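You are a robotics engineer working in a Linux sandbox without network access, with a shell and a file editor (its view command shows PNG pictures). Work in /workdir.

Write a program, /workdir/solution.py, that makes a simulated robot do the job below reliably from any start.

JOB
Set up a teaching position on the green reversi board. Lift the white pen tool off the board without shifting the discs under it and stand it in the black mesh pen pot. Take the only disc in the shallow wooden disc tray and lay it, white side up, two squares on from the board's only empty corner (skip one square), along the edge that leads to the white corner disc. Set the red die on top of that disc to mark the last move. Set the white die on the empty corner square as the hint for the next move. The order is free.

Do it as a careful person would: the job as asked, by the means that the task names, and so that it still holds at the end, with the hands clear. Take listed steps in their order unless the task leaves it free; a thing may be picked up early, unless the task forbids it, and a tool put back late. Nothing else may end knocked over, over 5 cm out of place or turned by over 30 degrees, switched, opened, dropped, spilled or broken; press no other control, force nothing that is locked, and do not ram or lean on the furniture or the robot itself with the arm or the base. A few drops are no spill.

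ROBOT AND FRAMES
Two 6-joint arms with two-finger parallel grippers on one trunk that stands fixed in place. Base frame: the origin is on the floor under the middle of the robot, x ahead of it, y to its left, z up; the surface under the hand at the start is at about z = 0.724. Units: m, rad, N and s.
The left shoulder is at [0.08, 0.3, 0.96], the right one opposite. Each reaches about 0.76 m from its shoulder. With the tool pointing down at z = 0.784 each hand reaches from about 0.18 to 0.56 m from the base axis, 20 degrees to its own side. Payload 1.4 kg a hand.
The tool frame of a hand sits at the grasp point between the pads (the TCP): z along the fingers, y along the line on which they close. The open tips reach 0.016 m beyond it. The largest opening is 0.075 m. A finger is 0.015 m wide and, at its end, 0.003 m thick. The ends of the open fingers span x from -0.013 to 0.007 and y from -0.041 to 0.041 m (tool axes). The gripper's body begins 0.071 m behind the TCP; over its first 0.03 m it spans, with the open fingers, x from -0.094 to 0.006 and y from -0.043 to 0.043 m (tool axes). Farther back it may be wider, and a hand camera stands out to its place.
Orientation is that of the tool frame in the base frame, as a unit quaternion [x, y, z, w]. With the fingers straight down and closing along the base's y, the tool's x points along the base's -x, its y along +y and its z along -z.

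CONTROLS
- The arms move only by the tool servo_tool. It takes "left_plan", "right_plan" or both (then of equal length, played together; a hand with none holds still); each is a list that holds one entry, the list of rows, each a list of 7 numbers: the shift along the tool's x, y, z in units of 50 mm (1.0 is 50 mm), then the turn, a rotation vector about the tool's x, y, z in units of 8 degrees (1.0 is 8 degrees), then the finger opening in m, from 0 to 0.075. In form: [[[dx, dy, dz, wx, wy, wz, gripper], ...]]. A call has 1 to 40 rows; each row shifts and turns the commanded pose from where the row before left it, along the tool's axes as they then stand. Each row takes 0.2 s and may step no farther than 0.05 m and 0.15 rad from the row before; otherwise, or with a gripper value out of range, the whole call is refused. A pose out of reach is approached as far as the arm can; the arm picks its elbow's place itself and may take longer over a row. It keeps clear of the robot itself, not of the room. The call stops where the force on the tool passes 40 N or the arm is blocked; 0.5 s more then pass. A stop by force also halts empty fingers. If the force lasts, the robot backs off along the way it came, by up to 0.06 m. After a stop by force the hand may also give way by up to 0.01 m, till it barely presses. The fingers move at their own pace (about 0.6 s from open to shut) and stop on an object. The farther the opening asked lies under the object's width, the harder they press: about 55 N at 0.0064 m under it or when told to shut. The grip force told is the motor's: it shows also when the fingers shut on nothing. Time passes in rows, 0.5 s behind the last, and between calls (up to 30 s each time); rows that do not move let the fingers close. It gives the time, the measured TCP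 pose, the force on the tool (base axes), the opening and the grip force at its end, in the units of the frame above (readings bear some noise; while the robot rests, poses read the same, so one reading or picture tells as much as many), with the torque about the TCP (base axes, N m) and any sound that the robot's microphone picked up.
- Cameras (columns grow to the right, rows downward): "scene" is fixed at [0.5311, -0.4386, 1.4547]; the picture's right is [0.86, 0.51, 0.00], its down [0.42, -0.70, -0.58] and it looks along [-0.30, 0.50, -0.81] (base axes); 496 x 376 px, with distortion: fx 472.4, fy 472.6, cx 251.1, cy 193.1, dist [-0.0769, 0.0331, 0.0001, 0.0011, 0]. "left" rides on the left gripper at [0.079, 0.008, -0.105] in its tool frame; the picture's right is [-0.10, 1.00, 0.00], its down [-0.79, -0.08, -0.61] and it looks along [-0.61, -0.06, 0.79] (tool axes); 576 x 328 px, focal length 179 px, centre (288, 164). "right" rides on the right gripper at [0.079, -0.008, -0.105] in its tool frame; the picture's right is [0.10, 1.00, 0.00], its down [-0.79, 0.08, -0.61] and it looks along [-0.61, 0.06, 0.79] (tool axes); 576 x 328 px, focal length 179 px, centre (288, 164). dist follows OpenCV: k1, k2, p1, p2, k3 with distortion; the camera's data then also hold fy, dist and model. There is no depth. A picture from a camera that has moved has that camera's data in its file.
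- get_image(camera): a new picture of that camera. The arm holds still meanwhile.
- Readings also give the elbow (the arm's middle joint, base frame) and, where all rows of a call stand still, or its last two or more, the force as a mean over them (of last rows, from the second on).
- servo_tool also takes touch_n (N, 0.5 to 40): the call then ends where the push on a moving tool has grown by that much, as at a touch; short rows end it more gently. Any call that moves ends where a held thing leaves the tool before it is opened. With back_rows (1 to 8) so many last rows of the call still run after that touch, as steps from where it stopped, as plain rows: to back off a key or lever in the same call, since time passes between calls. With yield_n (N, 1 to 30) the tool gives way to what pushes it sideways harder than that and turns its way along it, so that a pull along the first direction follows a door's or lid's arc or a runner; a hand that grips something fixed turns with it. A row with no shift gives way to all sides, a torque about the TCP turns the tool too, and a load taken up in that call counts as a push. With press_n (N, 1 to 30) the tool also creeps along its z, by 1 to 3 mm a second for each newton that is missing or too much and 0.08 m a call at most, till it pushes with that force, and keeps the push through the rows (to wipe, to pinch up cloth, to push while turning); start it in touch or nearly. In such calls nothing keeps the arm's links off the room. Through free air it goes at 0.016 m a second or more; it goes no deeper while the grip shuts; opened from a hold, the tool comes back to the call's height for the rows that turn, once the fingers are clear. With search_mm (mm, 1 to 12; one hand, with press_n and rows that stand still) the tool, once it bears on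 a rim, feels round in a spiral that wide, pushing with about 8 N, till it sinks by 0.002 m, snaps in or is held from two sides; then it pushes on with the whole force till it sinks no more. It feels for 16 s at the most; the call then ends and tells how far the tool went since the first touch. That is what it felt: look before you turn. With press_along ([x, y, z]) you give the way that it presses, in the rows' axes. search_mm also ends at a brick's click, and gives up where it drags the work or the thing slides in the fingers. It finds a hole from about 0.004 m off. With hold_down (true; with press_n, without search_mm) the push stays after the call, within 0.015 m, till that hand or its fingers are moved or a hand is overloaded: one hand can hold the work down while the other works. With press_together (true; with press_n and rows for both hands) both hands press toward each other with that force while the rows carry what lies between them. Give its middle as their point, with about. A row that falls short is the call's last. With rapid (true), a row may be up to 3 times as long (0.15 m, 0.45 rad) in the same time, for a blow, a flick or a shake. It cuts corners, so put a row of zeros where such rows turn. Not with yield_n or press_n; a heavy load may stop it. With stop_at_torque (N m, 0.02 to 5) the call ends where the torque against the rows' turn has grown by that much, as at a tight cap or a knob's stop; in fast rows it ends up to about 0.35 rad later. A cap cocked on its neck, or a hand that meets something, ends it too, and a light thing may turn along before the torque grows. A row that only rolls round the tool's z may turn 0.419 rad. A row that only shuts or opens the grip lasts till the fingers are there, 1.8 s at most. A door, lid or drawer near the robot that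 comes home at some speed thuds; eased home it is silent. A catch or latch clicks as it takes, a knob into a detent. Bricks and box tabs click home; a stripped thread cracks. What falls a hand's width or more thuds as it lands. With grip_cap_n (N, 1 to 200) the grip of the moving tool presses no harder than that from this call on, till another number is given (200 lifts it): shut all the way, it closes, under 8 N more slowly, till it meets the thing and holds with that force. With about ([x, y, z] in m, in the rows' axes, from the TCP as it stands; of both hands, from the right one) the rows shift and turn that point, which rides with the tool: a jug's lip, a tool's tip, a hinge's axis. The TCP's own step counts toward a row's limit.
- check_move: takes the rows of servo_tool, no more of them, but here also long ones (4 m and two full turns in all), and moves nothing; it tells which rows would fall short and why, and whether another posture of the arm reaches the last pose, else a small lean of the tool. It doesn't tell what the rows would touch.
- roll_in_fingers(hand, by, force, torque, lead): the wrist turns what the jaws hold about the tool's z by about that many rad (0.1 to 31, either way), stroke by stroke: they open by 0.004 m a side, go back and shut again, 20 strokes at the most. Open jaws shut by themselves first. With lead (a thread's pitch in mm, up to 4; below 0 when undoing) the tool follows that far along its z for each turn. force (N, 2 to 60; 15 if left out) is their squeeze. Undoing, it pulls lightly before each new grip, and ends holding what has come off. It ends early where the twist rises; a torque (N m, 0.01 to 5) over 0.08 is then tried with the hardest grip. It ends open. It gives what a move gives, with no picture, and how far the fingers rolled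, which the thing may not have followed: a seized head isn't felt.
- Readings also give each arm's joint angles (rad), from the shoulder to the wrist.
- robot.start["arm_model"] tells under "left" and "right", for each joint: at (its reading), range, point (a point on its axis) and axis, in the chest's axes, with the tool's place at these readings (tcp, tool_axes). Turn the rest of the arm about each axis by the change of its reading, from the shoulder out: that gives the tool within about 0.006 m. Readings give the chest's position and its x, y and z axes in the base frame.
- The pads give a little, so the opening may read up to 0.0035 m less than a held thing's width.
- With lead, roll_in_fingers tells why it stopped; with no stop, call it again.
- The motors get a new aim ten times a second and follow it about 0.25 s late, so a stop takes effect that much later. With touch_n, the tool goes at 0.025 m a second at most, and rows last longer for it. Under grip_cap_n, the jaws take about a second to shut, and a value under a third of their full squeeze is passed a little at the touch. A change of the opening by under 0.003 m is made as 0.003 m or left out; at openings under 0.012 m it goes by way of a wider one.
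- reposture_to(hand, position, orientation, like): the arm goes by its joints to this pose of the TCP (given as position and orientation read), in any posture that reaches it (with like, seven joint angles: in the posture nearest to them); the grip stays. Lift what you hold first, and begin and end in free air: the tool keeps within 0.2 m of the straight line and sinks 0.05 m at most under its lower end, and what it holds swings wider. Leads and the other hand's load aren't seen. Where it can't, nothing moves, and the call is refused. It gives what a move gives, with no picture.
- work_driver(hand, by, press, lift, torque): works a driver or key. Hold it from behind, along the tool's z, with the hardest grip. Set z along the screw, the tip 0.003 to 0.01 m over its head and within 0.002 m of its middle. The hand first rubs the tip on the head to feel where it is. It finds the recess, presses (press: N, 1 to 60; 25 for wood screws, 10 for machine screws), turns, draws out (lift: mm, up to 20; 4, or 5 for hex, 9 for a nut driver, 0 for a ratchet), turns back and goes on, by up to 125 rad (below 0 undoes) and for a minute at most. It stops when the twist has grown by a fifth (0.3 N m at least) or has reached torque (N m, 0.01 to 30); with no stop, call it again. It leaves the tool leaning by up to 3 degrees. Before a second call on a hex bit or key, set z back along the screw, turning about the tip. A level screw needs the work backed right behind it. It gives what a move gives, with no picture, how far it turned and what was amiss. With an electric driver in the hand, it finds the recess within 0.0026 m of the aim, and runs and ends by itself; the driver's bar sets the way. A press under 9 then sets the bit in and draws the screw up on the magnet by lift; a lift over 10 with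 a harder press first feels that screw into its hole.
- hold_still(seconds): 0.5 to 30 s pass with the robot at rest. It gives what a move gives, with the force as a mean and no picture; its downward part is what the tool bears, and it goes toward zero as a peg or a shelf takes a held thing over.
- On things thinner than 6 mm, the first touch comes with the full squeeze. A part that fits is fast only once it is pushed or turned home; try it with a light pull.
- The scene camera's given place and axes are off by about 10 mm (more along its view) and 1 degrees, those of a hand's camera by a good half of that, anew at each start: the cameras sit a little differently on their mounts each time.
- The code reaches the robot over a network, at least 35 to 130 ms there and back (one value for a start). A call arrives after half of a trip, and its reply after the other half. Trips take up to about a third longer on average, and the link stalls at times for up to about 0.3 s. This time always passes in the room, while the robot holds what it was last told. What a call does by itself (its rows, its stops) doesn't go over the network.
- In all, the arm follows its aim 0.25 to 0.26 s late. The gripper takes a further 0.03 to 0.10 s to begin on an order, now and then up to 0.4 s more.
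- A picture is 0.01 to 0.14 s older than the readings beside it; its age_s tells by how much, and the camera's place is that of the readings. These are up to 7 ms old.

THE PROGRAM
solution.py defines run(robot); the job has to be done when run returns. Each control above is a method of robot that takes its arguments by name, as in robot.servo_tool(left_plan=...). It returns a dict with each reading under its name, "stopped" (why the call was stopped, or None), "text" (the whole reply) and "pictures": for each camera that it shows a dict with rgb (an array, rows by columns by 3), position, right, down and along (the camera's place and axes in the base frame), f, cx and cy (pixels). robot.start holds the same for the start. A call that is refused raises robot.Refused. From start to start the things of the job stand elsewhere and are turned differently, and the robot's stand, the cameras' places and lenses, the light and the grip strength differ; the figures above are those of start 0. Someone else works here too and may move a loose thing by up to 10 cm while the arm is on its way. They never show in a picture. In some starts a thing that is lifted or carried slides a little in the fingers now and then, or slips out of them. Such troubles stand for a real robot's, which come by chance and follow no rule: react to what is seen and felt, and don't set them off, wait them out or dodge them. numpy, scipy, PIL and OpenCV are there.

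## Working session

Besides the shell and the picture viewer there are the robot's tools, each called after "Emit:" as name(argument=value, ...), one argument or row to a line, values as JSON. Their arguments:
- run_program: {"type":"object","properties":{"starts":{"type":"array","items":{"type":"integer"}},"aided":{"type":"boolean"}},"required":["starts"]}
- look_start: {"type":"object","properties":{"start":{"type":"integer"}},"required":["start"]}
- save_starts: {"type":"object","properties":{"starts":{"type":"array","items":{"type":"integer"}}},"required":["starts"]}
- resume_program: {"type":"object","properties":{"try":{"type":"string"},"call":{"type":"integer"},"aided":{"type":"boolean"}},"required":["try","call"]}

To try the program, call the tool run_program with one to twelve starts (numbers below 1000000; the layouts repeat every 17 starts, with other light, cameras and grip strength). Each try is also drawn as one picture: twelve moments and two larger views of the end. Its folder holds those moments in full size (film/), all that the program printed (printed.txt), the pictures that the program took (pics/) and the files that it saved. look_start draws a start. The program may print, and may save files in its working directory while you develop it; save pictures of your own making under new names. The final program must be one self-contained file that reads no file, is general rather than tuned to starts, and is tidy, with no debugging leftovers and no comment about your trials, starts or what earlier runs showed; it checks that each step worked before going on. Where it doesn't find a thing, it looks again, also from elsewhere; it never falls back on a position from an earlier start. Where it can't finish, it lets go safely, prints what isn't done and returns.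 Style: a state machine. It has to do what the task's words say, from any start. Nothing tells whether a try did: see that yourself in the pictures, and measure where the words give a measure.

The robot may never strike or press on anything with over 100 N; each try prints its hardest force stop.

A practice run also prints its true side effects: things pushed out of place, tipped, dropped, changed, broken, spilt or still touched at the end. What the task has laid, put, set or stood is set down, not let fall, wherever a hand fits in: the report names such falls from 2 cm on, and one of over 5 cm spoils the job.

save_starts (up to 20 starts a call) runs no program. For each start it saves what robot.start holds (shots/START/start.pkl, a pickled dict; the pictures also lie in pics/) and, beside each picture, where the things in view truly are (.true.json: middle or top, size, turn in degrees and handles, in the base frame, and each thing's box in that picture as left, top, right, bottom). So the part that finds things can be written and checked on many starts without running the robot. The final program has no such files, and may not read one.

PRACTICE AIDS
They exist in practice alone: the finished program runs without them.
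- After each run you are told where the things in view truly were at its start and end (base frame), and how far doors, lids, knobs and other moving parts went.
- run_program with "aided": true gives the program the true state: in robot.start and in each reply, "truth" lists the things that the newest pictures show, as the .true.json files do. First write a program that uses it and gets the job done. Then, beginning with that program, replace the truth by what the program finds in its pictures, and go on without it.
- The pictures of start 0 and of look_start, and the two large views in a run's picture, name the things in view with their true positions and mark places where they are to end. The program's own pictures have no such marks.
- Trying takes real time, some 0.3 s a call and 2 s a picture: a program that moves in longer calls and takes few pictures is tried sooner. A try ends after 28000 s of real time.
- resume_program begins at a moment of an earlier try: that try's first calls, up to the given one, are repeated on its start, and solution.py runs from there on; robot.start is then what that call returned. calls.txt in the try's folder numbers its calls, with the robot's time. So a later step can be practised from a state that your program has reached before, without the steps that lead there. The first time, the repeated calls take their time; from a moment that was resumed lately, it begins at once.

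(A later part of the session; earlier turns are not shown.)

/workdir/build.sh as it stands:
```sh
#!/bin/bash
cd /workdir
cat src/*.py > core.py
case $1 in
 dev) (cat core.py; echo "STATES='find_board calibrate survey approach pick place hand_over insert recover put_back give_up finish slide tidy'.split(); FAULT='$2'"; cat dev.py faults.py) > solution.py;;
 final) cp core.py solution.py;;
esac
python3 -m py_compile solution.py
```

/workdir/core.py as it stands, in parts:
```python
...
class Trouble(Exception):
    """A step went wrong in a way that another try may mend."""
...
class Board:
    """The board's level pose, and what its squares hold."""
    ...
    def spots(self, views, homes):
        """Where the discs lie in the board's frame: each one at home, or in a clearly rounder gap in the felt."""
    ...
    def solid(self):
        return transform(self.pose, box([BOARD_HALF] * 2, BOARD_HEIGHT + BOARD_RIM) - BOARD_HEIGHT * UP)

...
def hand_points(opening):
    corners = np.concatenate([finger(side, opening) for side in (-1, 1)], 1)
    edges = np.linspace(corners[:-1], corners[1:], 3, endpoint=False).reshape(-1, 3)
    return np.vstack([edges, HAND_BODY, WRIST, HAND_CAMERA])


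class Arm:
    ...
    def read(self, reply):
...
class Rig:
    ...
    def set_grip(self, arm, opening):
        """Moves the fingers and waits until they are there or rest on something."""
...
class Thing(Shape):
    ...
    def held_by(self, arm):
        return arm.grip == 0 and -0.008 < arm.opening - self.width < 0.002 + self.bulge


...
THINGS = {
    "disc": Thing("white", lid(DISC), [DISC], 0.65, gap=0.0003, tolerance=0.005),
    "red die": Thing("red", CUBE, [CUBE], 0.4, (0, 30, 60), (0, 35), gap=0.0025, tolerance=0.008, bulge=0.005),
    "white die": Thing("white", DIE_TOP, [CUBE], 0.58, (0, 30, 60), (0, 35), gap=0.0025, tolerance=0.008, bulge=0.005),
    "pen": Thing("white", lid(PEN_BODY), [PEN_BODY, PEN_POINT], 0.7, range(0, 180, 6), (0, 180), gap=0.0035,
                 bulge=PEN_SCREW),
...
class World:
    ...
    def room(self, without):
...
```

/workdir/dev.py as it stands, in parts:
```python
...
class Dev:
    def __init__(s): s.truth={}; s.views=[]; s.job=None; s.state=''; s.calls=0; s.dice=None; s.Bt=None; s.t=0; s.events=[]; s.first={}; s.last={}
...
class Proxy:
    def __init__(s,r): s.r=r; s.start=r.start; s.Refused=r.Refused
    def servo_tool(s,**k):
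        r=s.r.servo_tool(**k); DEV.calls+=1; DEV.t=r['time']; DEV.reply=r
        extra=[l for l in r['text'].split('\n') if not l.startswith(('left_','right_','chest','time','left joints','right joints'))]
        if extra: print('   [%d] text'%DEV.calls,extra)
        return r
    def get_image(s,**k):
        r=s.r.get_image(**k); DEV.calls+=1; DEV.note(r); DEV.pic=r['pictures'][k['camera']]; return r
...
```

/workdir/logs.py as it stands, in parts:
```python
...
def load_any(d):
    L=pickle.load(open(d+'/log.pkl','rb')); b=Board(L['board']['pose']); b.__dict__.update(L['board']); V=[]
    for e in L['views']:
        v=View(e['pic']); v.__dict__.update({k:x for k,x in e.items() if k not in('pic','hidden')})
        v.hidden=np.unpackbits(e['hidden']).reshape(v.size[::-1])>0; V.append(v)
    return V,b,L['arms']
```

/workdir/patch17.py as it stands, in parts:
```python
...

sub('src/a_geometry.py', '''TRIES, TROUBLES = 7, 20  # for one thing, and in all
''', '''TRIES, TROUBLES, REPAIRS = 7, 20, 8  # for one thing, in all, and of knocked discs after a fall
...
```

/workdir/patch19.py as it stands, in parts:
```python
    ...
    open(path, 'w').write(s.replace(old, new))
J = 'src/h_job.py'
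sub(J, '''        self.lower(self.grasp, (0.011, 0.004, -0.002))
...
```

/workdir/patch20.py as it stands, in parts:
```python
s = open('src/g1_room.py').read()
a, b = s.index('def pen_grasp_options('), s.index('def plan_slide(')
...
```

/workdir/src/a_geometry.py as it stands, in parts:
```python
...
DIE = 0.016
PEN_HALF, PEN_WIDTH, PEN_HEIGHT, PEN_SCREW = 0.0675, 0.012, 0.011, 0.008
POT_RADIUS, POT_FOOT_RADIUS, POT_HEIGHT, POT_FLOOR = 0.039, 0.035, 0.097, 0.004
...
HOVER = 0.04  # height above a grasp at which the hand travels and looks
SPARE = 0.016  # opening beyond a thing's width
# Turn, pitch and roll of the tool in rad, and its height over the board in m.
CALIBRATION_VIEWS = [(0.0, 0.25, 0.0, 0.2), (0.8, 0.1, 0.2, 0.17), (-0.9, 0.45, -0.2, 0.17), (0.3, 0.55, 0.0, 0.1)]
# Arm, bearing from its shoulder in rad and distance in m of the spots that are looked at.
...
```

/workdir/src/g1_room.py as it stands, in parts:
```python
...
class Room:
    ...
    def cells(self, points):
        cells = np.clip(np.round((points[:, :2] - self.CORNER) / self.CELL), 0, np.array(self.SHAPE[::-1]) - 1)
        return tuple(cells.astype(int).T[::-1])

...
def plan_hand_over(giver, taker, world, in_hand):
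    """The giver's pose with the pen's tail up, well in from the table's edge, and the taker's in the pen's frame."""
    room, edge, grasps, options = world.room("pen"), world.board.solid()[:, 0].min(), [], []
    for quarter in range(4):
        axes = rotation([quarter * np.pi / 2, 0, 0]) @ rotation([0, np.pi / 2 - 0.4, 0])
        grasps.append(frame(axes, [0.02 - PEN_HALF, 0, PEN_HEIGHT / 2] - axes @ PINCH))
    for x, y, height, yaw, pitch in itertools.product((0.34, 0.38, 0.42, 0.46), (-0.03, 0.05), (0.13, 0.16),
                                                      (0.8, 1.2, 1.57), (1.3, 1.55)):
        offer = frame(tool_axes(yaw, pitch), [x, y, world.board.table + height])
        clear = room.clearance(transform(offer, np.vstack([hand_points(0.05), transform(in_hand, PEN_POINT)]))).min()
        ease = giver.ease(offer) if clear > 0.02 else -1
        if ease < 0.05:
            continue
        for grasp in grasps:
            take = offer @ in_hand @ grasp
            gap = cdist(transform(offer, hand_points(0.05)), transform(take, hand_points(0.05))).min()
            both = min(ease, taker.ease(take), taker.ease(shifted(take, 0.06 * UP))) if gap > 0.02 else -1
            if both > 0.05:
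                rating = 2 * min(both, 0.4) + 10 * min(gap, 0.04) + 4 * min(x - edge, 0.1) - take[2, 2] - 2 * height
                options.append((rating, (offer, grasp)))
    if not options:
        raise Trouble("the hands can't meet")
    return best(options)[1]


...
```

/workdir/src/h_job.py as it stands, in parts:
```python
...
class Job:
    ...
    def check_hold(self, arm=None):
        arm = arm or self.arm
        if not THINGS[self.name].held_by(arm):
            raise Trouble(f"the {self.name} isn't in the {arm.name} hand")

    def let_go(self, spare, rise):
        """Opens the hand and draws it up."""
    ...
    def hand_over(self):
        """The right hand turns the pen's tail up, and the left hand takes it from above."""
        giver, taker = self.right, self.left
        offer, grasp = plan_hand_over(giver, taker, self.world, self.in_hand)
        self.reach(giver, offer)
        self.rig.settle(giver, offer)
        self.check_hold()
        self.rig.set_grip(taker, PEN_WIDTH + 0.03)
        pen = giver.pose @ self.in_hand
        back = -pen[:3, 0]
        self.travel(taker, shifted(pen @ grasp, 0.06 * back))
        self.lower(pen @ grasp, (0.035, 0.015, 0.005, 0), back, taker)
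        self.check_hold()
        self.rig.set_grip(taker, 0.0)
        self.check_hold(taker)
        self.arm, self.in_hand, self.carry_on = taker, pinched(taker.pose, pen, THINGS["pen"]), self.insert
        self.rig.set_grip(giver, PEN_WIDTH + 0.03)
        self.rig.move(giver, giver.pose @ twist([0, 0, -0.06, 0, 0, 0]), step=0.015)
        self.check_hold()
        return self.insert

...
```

```bash
cd /workdir && python3 - <<'EOF'
s=open('dev.py').read()
s=s.replace("    def __init__(s,r): s.r=r; s.start=r.start; s.Refused=r.Refused\n","""    def __init__(s,r):
        s.r=r; s.start=dict(r.start); s.Refused=r.Refused; s.start['pictures']=dict(s.start.get('pictures',{}))
        for c in ('left','right'):
            if c not in s.start['pictures']: s.start['pictures'][c]=r.get_image(camera=c)['pictures'][c]
""")
open('dev.py','w').write(s)
EOF
./build.sh dev ""
```

```text
(no output)
```

Emit:
resume_program(
  try="033_start2103",
  call=42,
  aided=true,
)

```text
start 2103: the program ran to its end; ended at 543 s after 232 calls; force stops 0; side effects: none; picture: runs/035_start2103/film.png
truly, at the start (base frame, m): pen tool middle [0.469, -0.211, 0.76], turned -90.0 degrees; pen pot top [0.53, 0.29, 0.728], turned -90.0 degrees; reversi disc middle [0.44, 0.15, 0.733], turned -90.0 degrees; board square a six top [0.507, -0.043, 0.748], turned -90.0 degrees; dice middle [0.578, 0.157, 0.732], turned -69.0 degrees; dice middle [0.527, 0.032, 0.732], turned -105.0 degrees; board square a eight top [0.423, -0.043, 0.748], turned -90.0 degrees; disc tray middle [0.44, 0.15, 0.733], turned -90.0 degrees; reversi disc middle [0.425, -0.339, 0.751], turned 88.0 degrees; reversi disc middle [0.423, -0.294, 0.751], turned 51.0 degrees; reversi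 disc middle [0.466, -0.34, 0.751], turned -77.0 degrees; pencil middle [0.547, 0.29, 0.801], turned -90.0 degrees; pen pot middle [0.53, 0.29, 0.773], turned -90.0 degrees; reversi disc middle [0.421, -0.253, 0.751], turned -23.0 degrees; reversi disc middle [0.465, -0.297, 0.751], turned 14.0 degrees; reversi disc middle [0.465, -0.083, 0.751], turned 179.0 degrees
truly, at the end (base frame, m): pen tool middle [0.525, 0.276, 0.787], turned -12.0 degrees; pen pot top [0.53, 0.29, 0.728], turned -90.0 degrees; reversi disc middle [0.507, -0.045, 0.751], turned 177.0 degrees; board square a six top [0.507, -0.043, 0.748], turned -90.0 degrees; dice middle [0.509, -0.045, 0.762], turned -126.0 degrees; dice middle [0.424, -0.043, 0.756], turned -71.0 degrees; board square a eight top [0.423, -0.043, 0.748], turned -90.0 degrees; reversi disc middle [0.425, -0.339, 0.751], turned 88.0 degrees; reversi disc middle [0.423, -0.294, 0.751], turned 51.0 degrees; reversi disc middle [0.421, -0.253, 0.751], turned -23.0 degrees; reversi disc middle [0.466, -0.34, 0.751], turned -77.0 degrees; reversi disc middle [0.465, -0.297, 0.751], turned 14.0 degrees; reversi disc middle [0.424, -0.21, 0.751], turned -60.0 degrees; reversi disc middle [0.467, -0.251, 0.751], turned -134.0 degrees; reversi disc middle [0.51, -0.337, 0.751], turned -114.0 degrees; reversi disc middle [0.421, -0.168, 0.751], turned -171.0 degrees
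truly, parts that move: tablet power key slides from 0 (shut) to 1 (open) mm: -0 at the start, -0 to -0 on the way, -0 at the end
Trouble: the right hand has no clear way.
The position is set up.

discs 26 largest shift 0.0 mm
shifts {}
```

```bash
cd /workdir && awk '/== approach disc/{c++} c>=1' runs/035_start2103/trace.txt | grep -v "look .* fit True$" | head -48 | cut -c1-190
```

```text
== approach disc cpu 10 call 37
   [38] t197 right 18 rows to [ 264.9 -385.   980.7] err [ 1.2 -1.5 -4.5] F [-2.9  1.4 -2.3] open 50.3
   [39] t201 left 14 rows to [477.2 191.4 795. ] err [-3.4 -3.3  1.3] F [-2.   0.4  0.6] open 75.1
   [41] look left fit True true in tool [-0.1  1.8 60.5] tilt 0
   [41] fit disc q 1.00 moved [-0.4  0.1  0. ]
   [42] t204 left 2 rows to [478.1 191.1 776.3] err [-1.5 -0.3 -0.7] F [-5.4  1.3  1.1] open 50.3
   [43] look left fit True true in tool [ 0.1  0.9 41.7] tilt 0
   [43] fit disc q 0.98 moved [ 0.1 -0.4  0. ]
== slide disc cpu 11 call 43
   [45] t209 left 2 rows to [478.9 190.9 766.5] err [-0.9  0.2  2.2] F [ 0.  -0.5  1.8] open 0.0
   [46] t210 left 1 rows to [476.3 191.7 755.3] err [-3.3  0.1 -1.5] F [-2.4  0.7  0.4] open 0.0
   [47] t211 left 1 rows to [479.7 191.5 754.3] err [-0.2  0.1  4. ] F [ 0.  -0.6  3. ] open 0.0
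   [61] t226 left 6 rows to [458.4 177.  792.8] err [ 2.7  1.  -1.2] F [ 0.3 -0.4 -2.4] open 0.0
== survey disc cpu 11 call 62
   [63] t231 left 13 rows to [266.7 387.1 987. ] err [3.5 1.5 1.6] F [ 0.1 -1.7 -1.8] open 50.0
   [65] t233 left 7 rows to [387.4 315.8 963.5] err [-2.8 -2.6 -1.5] F [-3.4  0.  -1.8] open 50.0
   [67] t236 left 8 rows to [445.5 159.1 965.7] err [-0.7  0.   0.2] F [-4.8  1.3 -1.7] open 50.0
   [69] t239 left 9 rows to [290.9 107.5 968.6] err [0.5 1.2 3.6] F [ 3.5 -1.4  0.8] open 50.0
   [70] look left fit False
   [71] t243 left 12 rows to [265.8 384.8 981.9] err [ 2.1  0.8 -3.2] F [-2.4 -2.  -2.8] open 50.0
   [72] t247 right 18 rows to [297.   34.4 967.6] err [-4.2  1.3  2.5] F [-3.5 -5.1 -2.5] open 50.3
   [73] recognise 5 tray e[-1.4  1.6  0. ] pot e[-1.3  2.   0. ] bottle [678.7 162.2 725.1] red die e[0.7 0.7 0. ] pen e[-1.8 30.1  0.3] disc e[0.4 0.7 0.5] white die e[0.6 0.1 0. ] end 0.00
== approach disc cpu 14 call 73
   [74] t255 right 18 rows to [ 268.3 -386.2  982. ] err [ 4.9 -1.7 -3.2] F [-1.9  1.3 -1.4] open 50.3
   [75] t260 left 17 rows to [449.9 175.  787.2] err [-3.5 -3.9 -1.3] F [-1.4  1.2  2.3] open 50.0
   [77] look left fit False true in tool [20.7  0.4 49.5] tilt 0
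   [77] fit disc q 0.99 moved [-0.5 -2.3  0. ]
   [78] t262 left 2 rows to [452.5 174.6 774. ] err [ 0.8 -0.1  2.2] F [-1.2  1.5  1.6] open 50.0
   [79] look left fit False true in tool [15.6  2.1 36.8] tilt 0
   [79] fit disc q 0.98 moved [0.2 0.7 0. ]
== pick disc cpu 16 call 79
   [80] t264 left 2 rows to [453.1 175.1 759.4] err [ 0.7 -0.   0.4] F [0.8 0.7 1.8] open 50.0
   [81] t265 left 1 rows to [449.4 176.9 750.1] err [-2.8  1.6 -1.8] F [ 0.6 -0.2  1.5] open 50.0
   [82] t266 left 1 rows to [451.6 175.1 748.4] err [-0.2  0.2  0.6] F [-2.8  1.2  2.6] open 50.0
   [85] t271 left 6 rows to [452.9 174.4 787.1] err [ 1.2  0.2 -0.5] F [-0.6 -0.5 -2.2] open 33.3
== place disc cpu 16 call 85
   [86] t276 left 20 rows to [523.6 -45.2 809.8] err [-2.1 -0.1  1.7] F [-6.2  3.8  0.6] open 33.3
   [87] look left fit True true in tool [ 2.8 -0.2 16.6] tilt 0 held [ 3.5  0.  15.6]
   [88] t278 left 3 rows to [523.4 -47.2 787. ] err [-1.  -0.8  1.9] F [-0.3  2.4  1.3] open 33.3
   [89] look left fit True true in tool [ 3.5  0.  16.2] tilt 0 held [ 3.5  0.  15.6]
   [90] t280 left 2 rows to [523.2 -46.5 775.1] err [-1.6  0.  -0.3] F [-0.3  0.8  1.5] open 33.3
   [91] look left fit True true in tool [ 3.2 -0.3 17.2] tilt 0 held [ 3.5  0.  15.6]
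   [91] fit disc q 0.85 moved [-1.6  0.1  0. ]
   [92] t281 left 1 rows to [523.4 -47.4 768.7] err [-1.3 -1.1 -1.6] F [-4.3  2.4  0.8] open 33.3
   [93] t282 left 1 rows to [525.1 -46.2 768.8] err [0.5 0.2 2.1] F [-6.4  2.7  1.4] open 33.3
   [95] t285 left 5 rows to [523.  -46.5 802.9] err [-1.4  0.8 -5.1] F [ 1.2 -0.9 -1.3] open 46.2
== survey disc cpu 16 call 95
   [97] t292 left 20 rows to [269.1 388.  991.3] err [5.8 3.1 6.1] F [-0.9 -0.3 -0.9] open 46.2
```

View /workdir/runs/035_start2103/film.png

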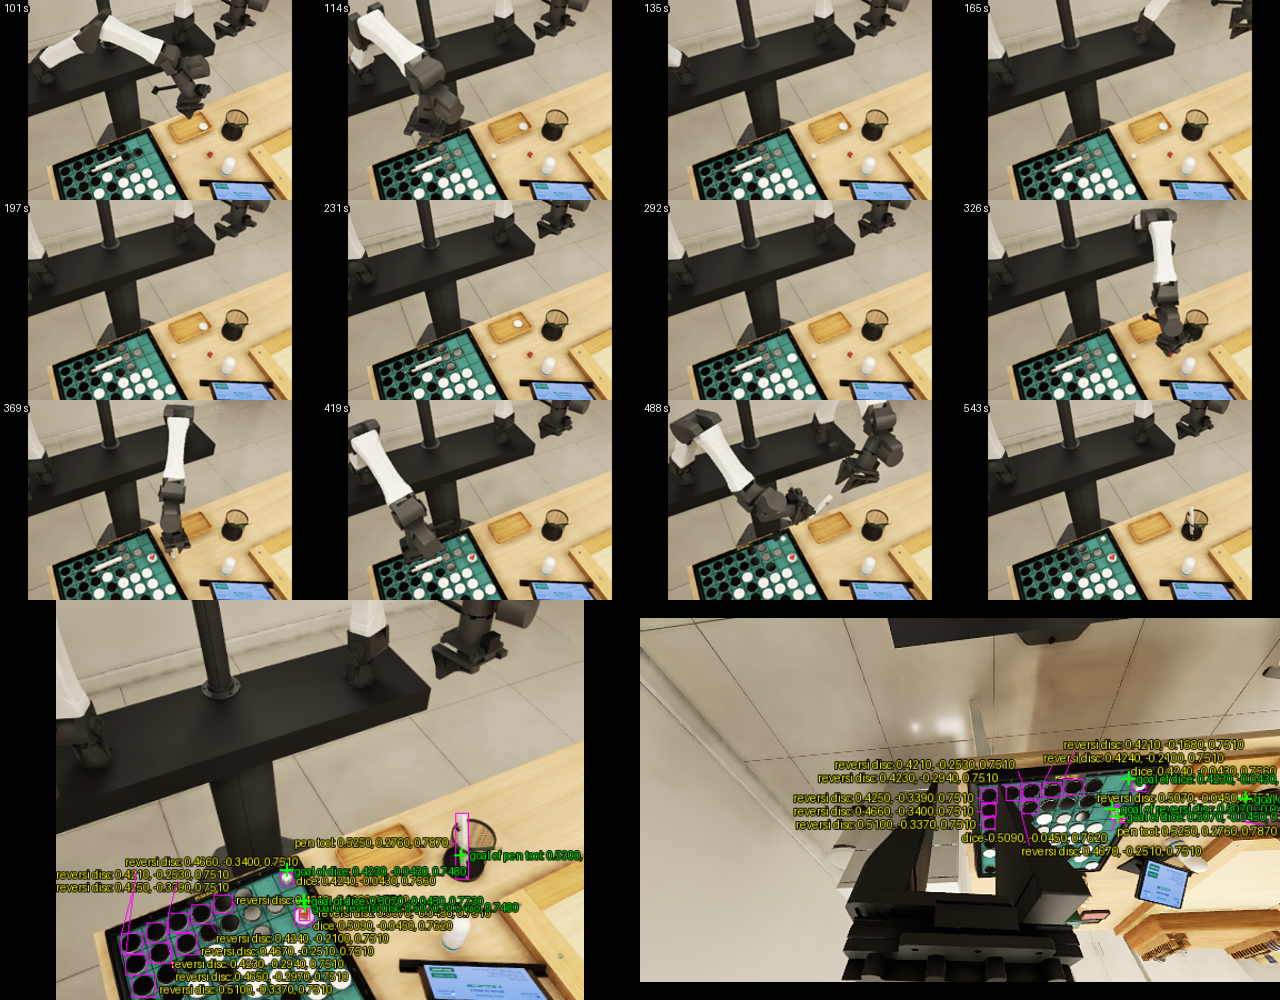

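```bash
cd /workdir && grep -n -B4 "no clear way" runs/035_start2103/trace.txt | cut -c1-160; python3 - <<'EOF'
s=open('src/h_job.py').read()
old='''        if not THINGS[self.name].held_by(arm):
            raise Trouble(f"the {self.name} isn't in the {arm.name} hand")
'''
assert old in s
s=s.replace(old,'''        if not THINGS[self.name].held_by(arm):
            self.snags.append(arm.pose)
            raise Trouble(f"the {self.name} isn't in the {arm.name} hand")
''')
open('src/h_job.py','w').write(s)
open('faults.py','a').write('''if 'resumed' in FAULT:
    def _empty(s):
        e=np.sign(np.sum(s.votes[-8:],0)); e[[7,23]]=1; return e
    Board.empty=property(_empty); Board.targets=lambda s:(7,23)
''')
EOF
./build.sh dev resumed
```

```text
170-   [167] t411 left 12 rows to [265.2 385.2 980.1] err [ 1.6  1.3 -4.9] F [-2.3 -1.9 -2.3] open 28.1
171-   [168] t417 right 23 rows to [ 481.5 -175.6  817.8] err [-5.8  3.3  1.9] F [-4.2 -2.3  1.9] open 50.3
172-   [170] look right fit True true in tool [-39.1   5.3  60.5] tilt 0
173-   [170] fit pen q 0.95 moved [ -30.5    1.5 -179.7]
174:Trouble: the right hand has no clear way.
```

Emit:
resume_program(
  try="033_start2111",
  call=148,
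  aided=true,
)

```text
start 2111: the program ran to its end; ended at 527 s after 111 calls; force stops 0; side effects: none; picture: runs/036_start2111/film.png
truly, at the start (base frame, m): pen tool middle [0.469, -0.211, 0.76], turned -90.0 degrees; pen pot top [0.53, 0.29, 0.728], turned -90.0 degrees; reversi disc middle [0.44, 0.15, 0.733], turned -90.0 degrees; board square a six top [0.507, -0.043, 0.748], turned -90.0 degrees; dice middle [0.597, 0.194, 0.732], turned -26.0 degrees; dice middle [0.538, 0.146, 0.732], turned 115.0 degrees; board square a eight top [0.423, -0.043, 0.748], turned -90.0 degrees; disc tray middle [0.44, 0.15, 0.733], turned -90.0 degrees; reversi disc middle [0.425, -0.339, 0.751], turned 88.0 degrees; reversi disc middle [0.423, -0.294, 0.751], turned 51.0 degrees; reversi disc middle [0.466, -0.34, 0.751], turned -77.0 degrees; reversi disc middle [0.421, -0.253, 0.751], turned -23.0 degrees; reversi disc middle [0.465, -0.297, 0.751], turned 14.0 degrees; pencil middle [0.547, 0.29, 0.801], turned -90.0 degrees; reversi disc middle [0.51, -0.337, 0.751], turned -114.0 degrees; reversi disc middle [0.467, -0.251, 0.751], turned -134.0 degrees
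truly, at the end (base frame, m): pen tool middle [0.525, 0.302, 0.786], turned 14.0 degrees; pen pot top [0.53, 0.29, 0.728], turned -90.0 degrees; reversi disc middle [0.505, -0.04, 0.751], turned -2.0 degrees; board square a six top [0.507, -0.043, 0.748], turned -90.0 degrees; dice middle [0.503, -0.038, 0.762], turned -37.0 degrees; dice middle [0.424, -0.043, 0.756], turned -13.0 degrees; board square a eight top [0.423, -0.043, 0.748], turned -90.0 degrees; reversi disc middle [0.425, -0.339, 0.751], turned 88.0 degrees; reversi disc middle [0.423, -0.294, 0.751], turned 51.0 degrees; reversi disc middle [0.421, -0.253, 0.751], turned -23.0 degrees; reversi disc middle [0.466, -0.34, 0.751], turned -77.0 degrees; reversi disc middle [0.465, -0.297, 0.751], turned 14.0 degrees; reversi disc middle [0.424, -0.21, 0.751], turned -60.0 degrees; reversi disc middle [0.467, -0.251, 0.751], turned -134.0 degrees; reversi disc middle [0.51, -0.337, 0.751], turned -114.0 degrees; reversi disc middle [0.421, -0.168, 0.751], turned -171.0 degrees
Trouble: the pen isn't in the left hand.
The position is set up.

discs 24 largest shift 0.0 mm
shifts {}
```

Emit:
resume_program(
  try="033_start2101",
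  call=149,
  aided=true,
)

```text
start 2101: the program ran to its end; ended at 468 s after 84 calls; force stops 0; side effects: none; picture: runs/037_start2101/film.png
truly, at the start (base frame, m): pen tool middle [0.419, -0.211, 0.76], turned -90.0 degrees; pen pot top [0.48, 0.29, 0.728], turned -90.0 degrees; reversi disc middle [0.39, 0.15, 0.733], turned -90.0 degrees; board square a six top [0.457, -0.043, 0.748], turned -90.0 degrees; dice middle [0.523, 0.18, 0.732], turned -104.0 degrees; dice middle [0.511, 0.22, 0.732], turned -159.0 degrees; board square a eight top [0.373, -0.043, 0.748], turned -90.0 degrees; pencil middle [0.497, 0.29, 0.801], turned -90.0 degrees; pen pot middle [0.48, 0.29, 0.773], turned -90.0 degrees; disc tray middle [0.39, 0.15, 0.733], turned -90.0 degrees; reversi disc middle [0.372, -0.129, 0.751], turned 78.0 degrees; hand gel cap middle [0.608, 0.17, 0.805], turned -70.0 degrees; reversi disc middle [0.371, -0.168, 0.751], turned -171.0 degrees; reversi disc middle [0.415, -0.083, 0.751], turned 179.0 degrees; reversi disc middle [0.413, -0.127, 0.751], turned -70.0 degrees; reversi disc middle [0.374, -0.21, 0.751], turned -60.0 degrees
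truly, at the end (base frame, m): pen tool middle [0.473, 0.289, 0.785], turned -34.0 degrees; pen pot top [0.48, 0.29, 0.728], turned -90.0 degrees; reversi disc middle [0.456, -0.044, 0.751], turned -153.0 degrees; board square a six top [0.457, -0.043, 0.748], turned -90.0 degrees; dice middle [0.455, -0.044, 0.762], turned -134.0 degrees; dice middle [0.37, -0.044, 0.756], turned -170.0 degrees; board square a eight top [0.373, -0.043, 0.748], turned -90.0 degrees; reversi disc middle [0.375, -0.339, 0.751], turned 88.0 degrees; reversi disc middle [0.373, -0.294, 0.751], turned 51.0 degrees; reversi disc middle [0.371, -0.253, 0.751], turned -23.0 degrees; reversi disc middle [0.416, -0.34, 0.751], turned -77.0 degrees; reversi disc middle [0.415, -0.297, 0.751], turned 14.0 degrees; reversi disc middle [0.374, -0.21, 0.751], turned -60.0 degrees; reversi disc middle [0.417, -0.251, 0.751], turned -134.0 degrees; reversi disc middle [0.46, -0.337, 0.751], turned -114.0 degrees; reversi disc middle [0.457, -0.295, 0.751], turned -97.0 degrees
truly, parts that move: tablet volume plus key slides from 0 (shut) to 1 (open) mm: -0 at the start, -0 to -0 on the way, -0 at the end; tablet power key slides from 0 (shut) to 1 (open) mm: -0 at the start, -0 to -0 on the way, -0 at the end
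The position is set up.

discs 27 largest shift 0.0 mm
shifts {}
```

```bash
cd /workdir && awk '/== approach pen/{c++} c>=1' runs/036_start2111/trace.txt | grep -v "look .* fit True$" | head -75 | cut -c1-170
```

```text
== approach pen cpu 11 call 37
   [38] t389 right 11 rows to [508.   45.2 790.3] err [-3.2 -3.7 -3.5] F [-4.8 -2.6  0.5] open 56.3
   [40] look right fit True true in tool [ 12.7 -12.2  53.9] tilt 90
   [40] fit pen q 0.94 moved [ 1.6 -3.9  3.8]
   [41] t393 right 2 rows to [510.8  48.3 776.5] err [-1.1 -1.6 -0.7] F [-5.5 -4.   0.3] open 28.3
   [42] look right fit True true in tool [ 9.4 -9.3 39.1] tilt 90
   [42] fit pen q 0.92 moved [ 0.2 -0.   0.1]
== pick pen cpu 12 call 42
   [43] t394 right 2 rows to [510.9  48.2 762.6] err [-0.6 -1.6 -1.8] F [-6.1 -4.3  0.5] open 28.3
   [44] t396 right 1 rows to [512.6  50.3 757.5] err [0.8 0.4 0. ] F [1.7 1.3 1.1] open 28.3
   [45] t397 right 1 rows to [511.7  50.  754.1] err [0.  0.2 0.7] F [-1.9 -1.3  1.7] open 28.3
   [48] t402 right 6 rows to [511.3  49.2 790.7] err [-0.3 -0.7 -2.1] F [-2.1 -1.1 -1.9] open 10.5
== hand_over pen cpu 12 call 48
   [49] t410 right 26 rows to [460.5 -28.9 862.5] err [0.8 0.6 3.2] F [ 3.8  1.  -2.2] open 10.5
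   [50] t411 right 1 rows to [460.4 -29.5 860. ] err [0.2 0.4 0.6] F [ 1.  -0.8  2.4] open 10.5
   [52] t416 left 14 rows to [454.6  49.4 957.3] err [-2.2  0.1  0.1] F [-4.1  2.9 -0.2] open 42.4
   [53] t418 left 3 rows to [456.4  31.4 938.6] err [ 1.2 -2.5  2.5] F [0.4 0.6 1.2] open 42.4
   [54] t420 left 3 rows to [457.3  25.1 925. ] err [1.9 0.6 6.6] F [-0.6  2.1  3.3] open 42.4
   [55] t421 left 2 rows to [460.3  20.  915.7] err [4.9 0.3 5.9] F [-0.2  2.1  5.3] open 42.4
   [57] t424 left 2 rows to [460.8  18.4 911.5] err [5.2 1.2 5.9] F [-0.5  3.2  4. ] open 42.3
Trouble: the pen isn't in the left hand.
== recover pen cpu 13 call 58
   [61] t431 left 5 rows to [454.   18.  948.1] err [-5.6  1.4 -8.4] F [-0.1  0.4 -2.8] open 32.0
   [62] t436 left 15 rows to [263.4 384.5 985.8] err [ 0.2 -0.6 -3.3] F [-2.4 -1.9 -0.6] open 32.0
   [64] t442 right 23 rows to [ 264.7 -376.6 1041.7] err [ 1.4  7.8 12.7] F [-1.5  1.9 -2.6] open 10.5
   [65] look scene fit True true in tool [ 4.   0.8 14.2] tilt 92 held [ 0.4  0.  17.5]
   [66] t445 left 7 rows to [388.2 318.2 972. ] err [-2.1 -0.5  2.8] F [-3.9  0.6 -1. ] open 32.0
   [67] look left fit True true in tool [ 4.   0.9 14.2] tilt 92 held [ 0.4  0.  17.5]
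   [68] t448 left 8 rows to [446.  158.8 968.5] err [-0.5 -0.5 -0.7] F [-4.9  2.9 -2.7] open 32.0
   [69] look left fit True true in tool [ 4.2  0.9 14.3] tilt 92 held [ 0.4  0.  17.5]
   [70] t451 left 9 rows to [293.2 106.3 971.2] err [ 2.8 -0.2  2.2] F [ 3.  -1.3  1.3] open 32.0
   [71] look left fit False true in tool [ 4.3  1.  14.4] tilt 92 held [ 0.4  0.  17.5]
   [71] recognise 4 tray e[-0.9  2.4  0. ] pot e[-0.9  1.8  0. ] bottle [676.3 163.4 729. ] red die e[ 0.5 -0.5  0.3] pen ? disc e[ 0.5 -0.2  0. ] white die e[ 1.8 -0.5  
== hand_over pen cpu 15 call 71
   [72] t457 left 12 rows to [261.7 386.4 985. ] err [-2.   2.1 -3.7] F [-2.1 -1.4 -1.6] open 32.0
   [73] t463 right 24 rows to [463.1 -33.7 858.7] err [ 1.  -1.5 -0.5] F [-1.4 -1.2  0.1] open 10.5
   [74] t464 right 1 rows to [457.3 -30.5 855. ] err [-2.6 -0.3 -4.2] F [-2.6 -0.5 -0.3] open 10.5
   [75] t466 right 1 rows to [460.  -29.1 858.8] err [1.1 0.  0.1] F [ 2.   0.2 -3.2] open 10.5
   [77] t471 left 14 rows to [455.9  49.6 956.8] err [-0.9 -0.4  0.3] F [-4.   2.4 -1. ] open 42.0
   [78] t472 left 3 rows to [456.   33.2 937.8] err [ 0.8 -1.3  2.7] F [0.1 0.9 2.7] open 42.0
   [79] t474 left 3 rows to [455.4  24.6 917.3] err [-0.  -0.5  0. ] F [0.  1.  1.9] open 42.0
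   [80] t475 left 1 rows to [455.1  19.5 909.4] err [-0.5 -0.6  0.9] F [0.3 0.  1.5] open 42.0
   [81] t476 left 1 rows to [455.6  17.3 904.2] err [ 0.2 -0.3 -0.1] F [0.6 0.2 1.3] open 42.0
   [85] t483 right 5 rows to [457.9 -86.7 876.8] err [-3.2 -1.5  1.5] F [-0.5  1.  -2.5] open 42.5
== insert pen cpu 17 call 85
   [86] t489 right 21 rows to [ 264.  -382.   992.1] err [1.4 3.4 3.1] F [-2.3  1.7 -2. ] open 42.5
   [87] t492 left 11 rows to [515.  291.1 978. ] err [ 0.5  3.9 -5.2] F [-3.7  0.  -1.7] open 21.2
   [88] look scene fit True true in tool [20.6  1.  57.9] tilt 83 held [19.7  0.  53.9]
   [89] look left fit True true in tool [21.  -0.2 58.1] tilt 83 held [19.7  0.  53.9]
   [89] fit pot q 0.87 moved [6.  0.4 0. ]
   [90] t494 left 2 rows to [517.4 290.8 967.8] err [-0.1  0.6  2.9] F [-0.1 -0.9  1.6] open 21.2
   [91] t495 left 2 rows to [518.2 290.8 948.6] err [-1.7 -0.3 -0.9] F [-0.2 -0.6  1.5] open 21.2
   [92] t497 left 2 rows to [522.  289.5 935.2] err [-0.3 -0.   0.5] F [-1.  -0.8  2.4] open 21.2
   [93] t498 left 3 rows to [518.6 301.5 920.9] err [ 0.3 -1.1  1.1] F [-0.3 -0.2  1.7] open 21.2
   [94] t500 left 3 rows to [521.2 304.5 897.2] err [-0.3  0.5 -2.9] F [3.2 0.2 0.7] open 21.2
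   [95] t502 left 2 rows to [525.  304.9 882.5] err [0.4 0.5 2.1] F [0.3 0.  1.6] open 21.2
   [96] t503 left 2 rows to [525.4 304.8 870.5] err [-0.8 -0.7 -0. ] F [-0.4  0.6  0.1] open 21.1
   [97] t504 left 1 rows to [527.  303.2 861.4] err [-0.6 -0.4 -0.1] F [-0.3  1.   1.2] open 21.1
   [98] t506 left 1 rows to [533.2 303.2 859.5] err [ 4.5 -0.3  5.6] F [-2.4  0.3  3.2] open 21.1
   [100] t509 left 8 rows to [530.4 303.5 922.1] err [-1.3  0.1 -3.6] F [ 2.2  0.  -1.8] open 51.1
== survey pen cpu 18 call 100
   [101] t513 left 11 rows to [264.1 385.6 991.4] err [0.7 1.  2. ] F [2.3 0.4 0.7] open 51.1
   [103] t515 left 7 rows to [388.6 319.  968. ] err [-1.6 -0.1 -1. ] F [-3.2  0.7 -0.7] open 51.1
   [105] t518 left 8 rows to [447.7 158.7 970.4] err [ 1.2 -0.5  1.4] F [-5.9  2.1 -1.3] open 51.1
   [107] t522 left 10 rows to [290.1 105.3 969.9] err [-0.3 -1.   1. ] F [ 2.8 -2.3  1.2] open 51.1
   [108] look left fit False
   [108] recognise 4 tray e[-1.1  2.5  0. ] pot e[-0.4  2.1  0. ] bottle [677.  163.7 729. ] red die e[ 0.2 -0.8  0.3] pen ? disc e[0.8 0.3 0. ] white die e[ 1.6 -0.4  0.
== finish pen cpu 20 call 108
   [109] t527 left 12 rows to [262.1 387.5 986.2] err [-1.5  3.1 -2.6] F [-2.2 -1.4 -2.7] open 51.1
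The position is set up.
```

View /workdir/runs/036_start2111/film.png

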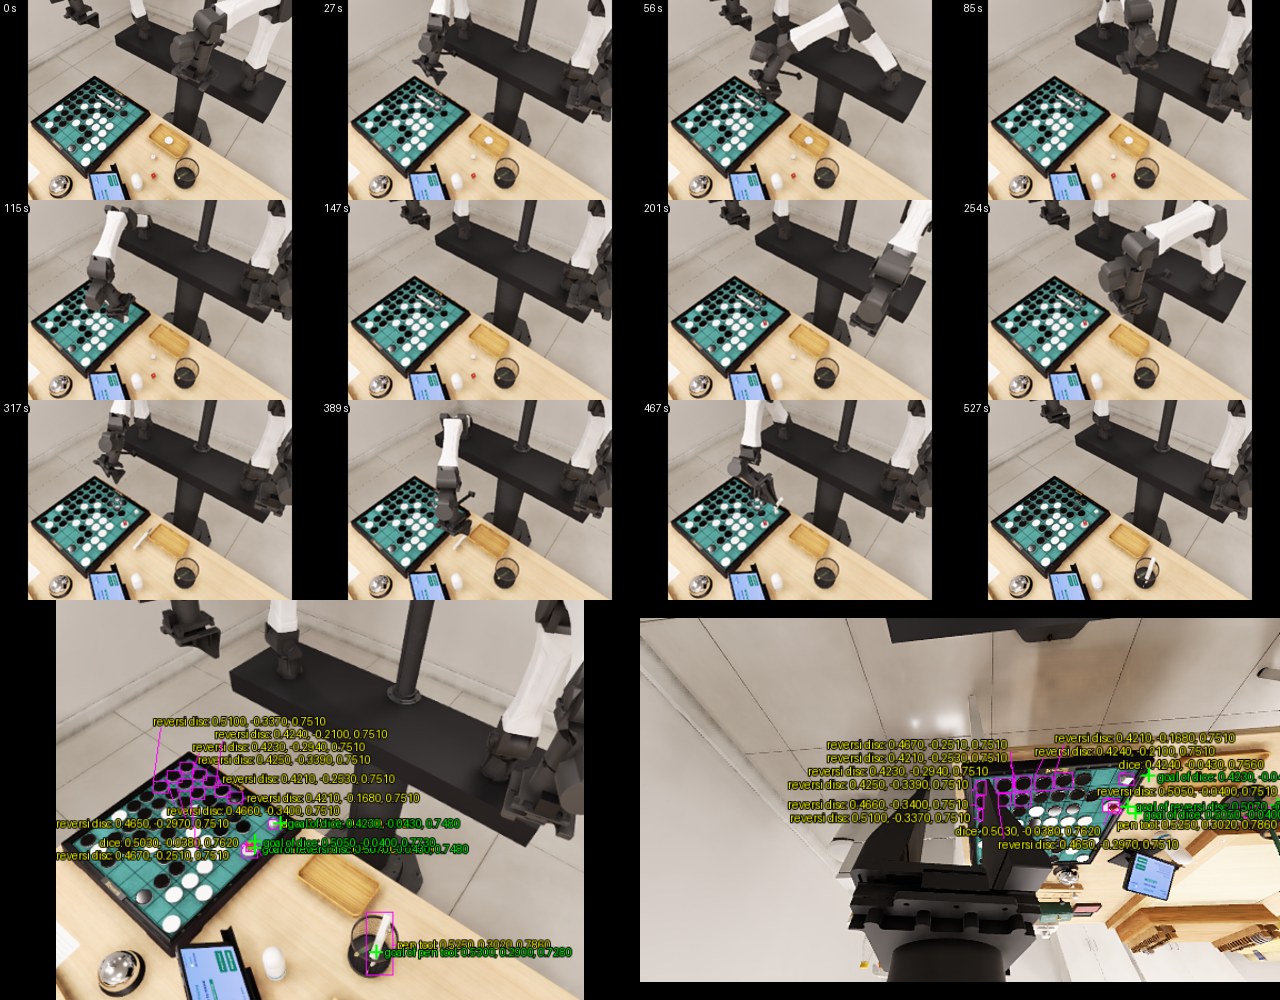

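```bash
cd /workdir && python3 - <<'EOF'
def sub(path, old, new, n=1):
    s = open(path).read()
    assert s.count(old) == n, (path, old, s.count(old))
    open(path, 'w').write(s.replace(old, new))
sub('src/a_geometry.py','0.0675, 0.012, 0.011, 0.008','0.0675, 0.012, 0.011, 0.01')
sub('src/a_geometry.py',"SPARE = 0.016  # opening beyond a thing's width\n","SPARE = 0.016  # opening beyond a thing's width\nHAND_OVER_OPENING = 0.05\n")
sub('src/h_job.py','set_grip(taker, PEN_WIDTH + 0.03)','set_grip(taker, HAND_OVER_OPENING)')
sub('src/h_job.py','set_grip(giver, PEN_WIDTH + 0.03)','set_grip(giver, HAND_OVER_OPENING)')
G='src/g1_room.py'
sub(G,'''    room, edge, grasps, options = world.room("pen"), world.board.solid()[:, 0].min(), [], []
''','''    room, edge, hand = world.room("pen"), world.board.solid()[:, 0].min(), hand_points(HAND_OVER_OPENING)
    grasps, options = [], []
''')
sub(G,'hand_points(0.05)','hand',3)
EOF
./build.sh dev droppen; cat > an94.py <<'EOF'
from logs import *
from multiprocessing import Pool
cv2.setNumThreads(1)
def truth(V,cells):
    P=np.full((len(cells),2),np.nan)
    for v in V:
        if not v.all or v.Bt is None: continue
        for t in v.all:
            if t['name']=='reversi disc':
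                c=(np.array(t['centre'])-v.Bt[:3,3])[:2]; d=np.linalg.norm(cells[:,:2]-c,axis=1)
                if d.min()<0.025: P[d.argmin()]=c
    return P
def job(d):
    V,b,A=load_any(d); T=[v for v in V if v.state=='tidy'][:8]
    if not T: return []
    idx=np.flatnonzero(b.empty<0); cells=b.CELLS[idx]
    T0=truth([v for v in V if v.name!='pen'],cells); T1=truth([v for v in V if v.call<=T[-1].call],cells)
    now=b.spots([v for v in T if v.fitted],b.homes)
    e=np.linalg.norm((now-b.homes)[:,:2]-np.nan_to_num(T1-T0),axis=1)*1e3
    return [(k//8,x,k,d[-4:]) for k,x in zip(idx,e)]
with Pool(2) as p: R=sum(p.map(job,sorted(glob.glob('runs/033_*'))),[])
for r in range(8):
    e=np.array([x[1] for x in R if x[0]==r]); print(r,len(e),e.mean().round(1),np.sort(e)[-4:])
EOF
python3 an94.py
```

```text
0 60 0.1 [0.  1.  1.  3.6]
1 70 0.8 [3.2 3.2 3.6 3.6]
2 60 0.3 [1.  1.  5.8 6. ]
3 70 0.2 [1.4 1.4 3.  5. ]
4 70 0.2 [1.  1.4 2.2 5. ]
5 80 0.1 [1.  1.4 1.4 1.4]
6 40 0.3 [1.  1.4 1.4 2.2]
7 50 0.2 [1.4 1.4 1.4 5.1]
```

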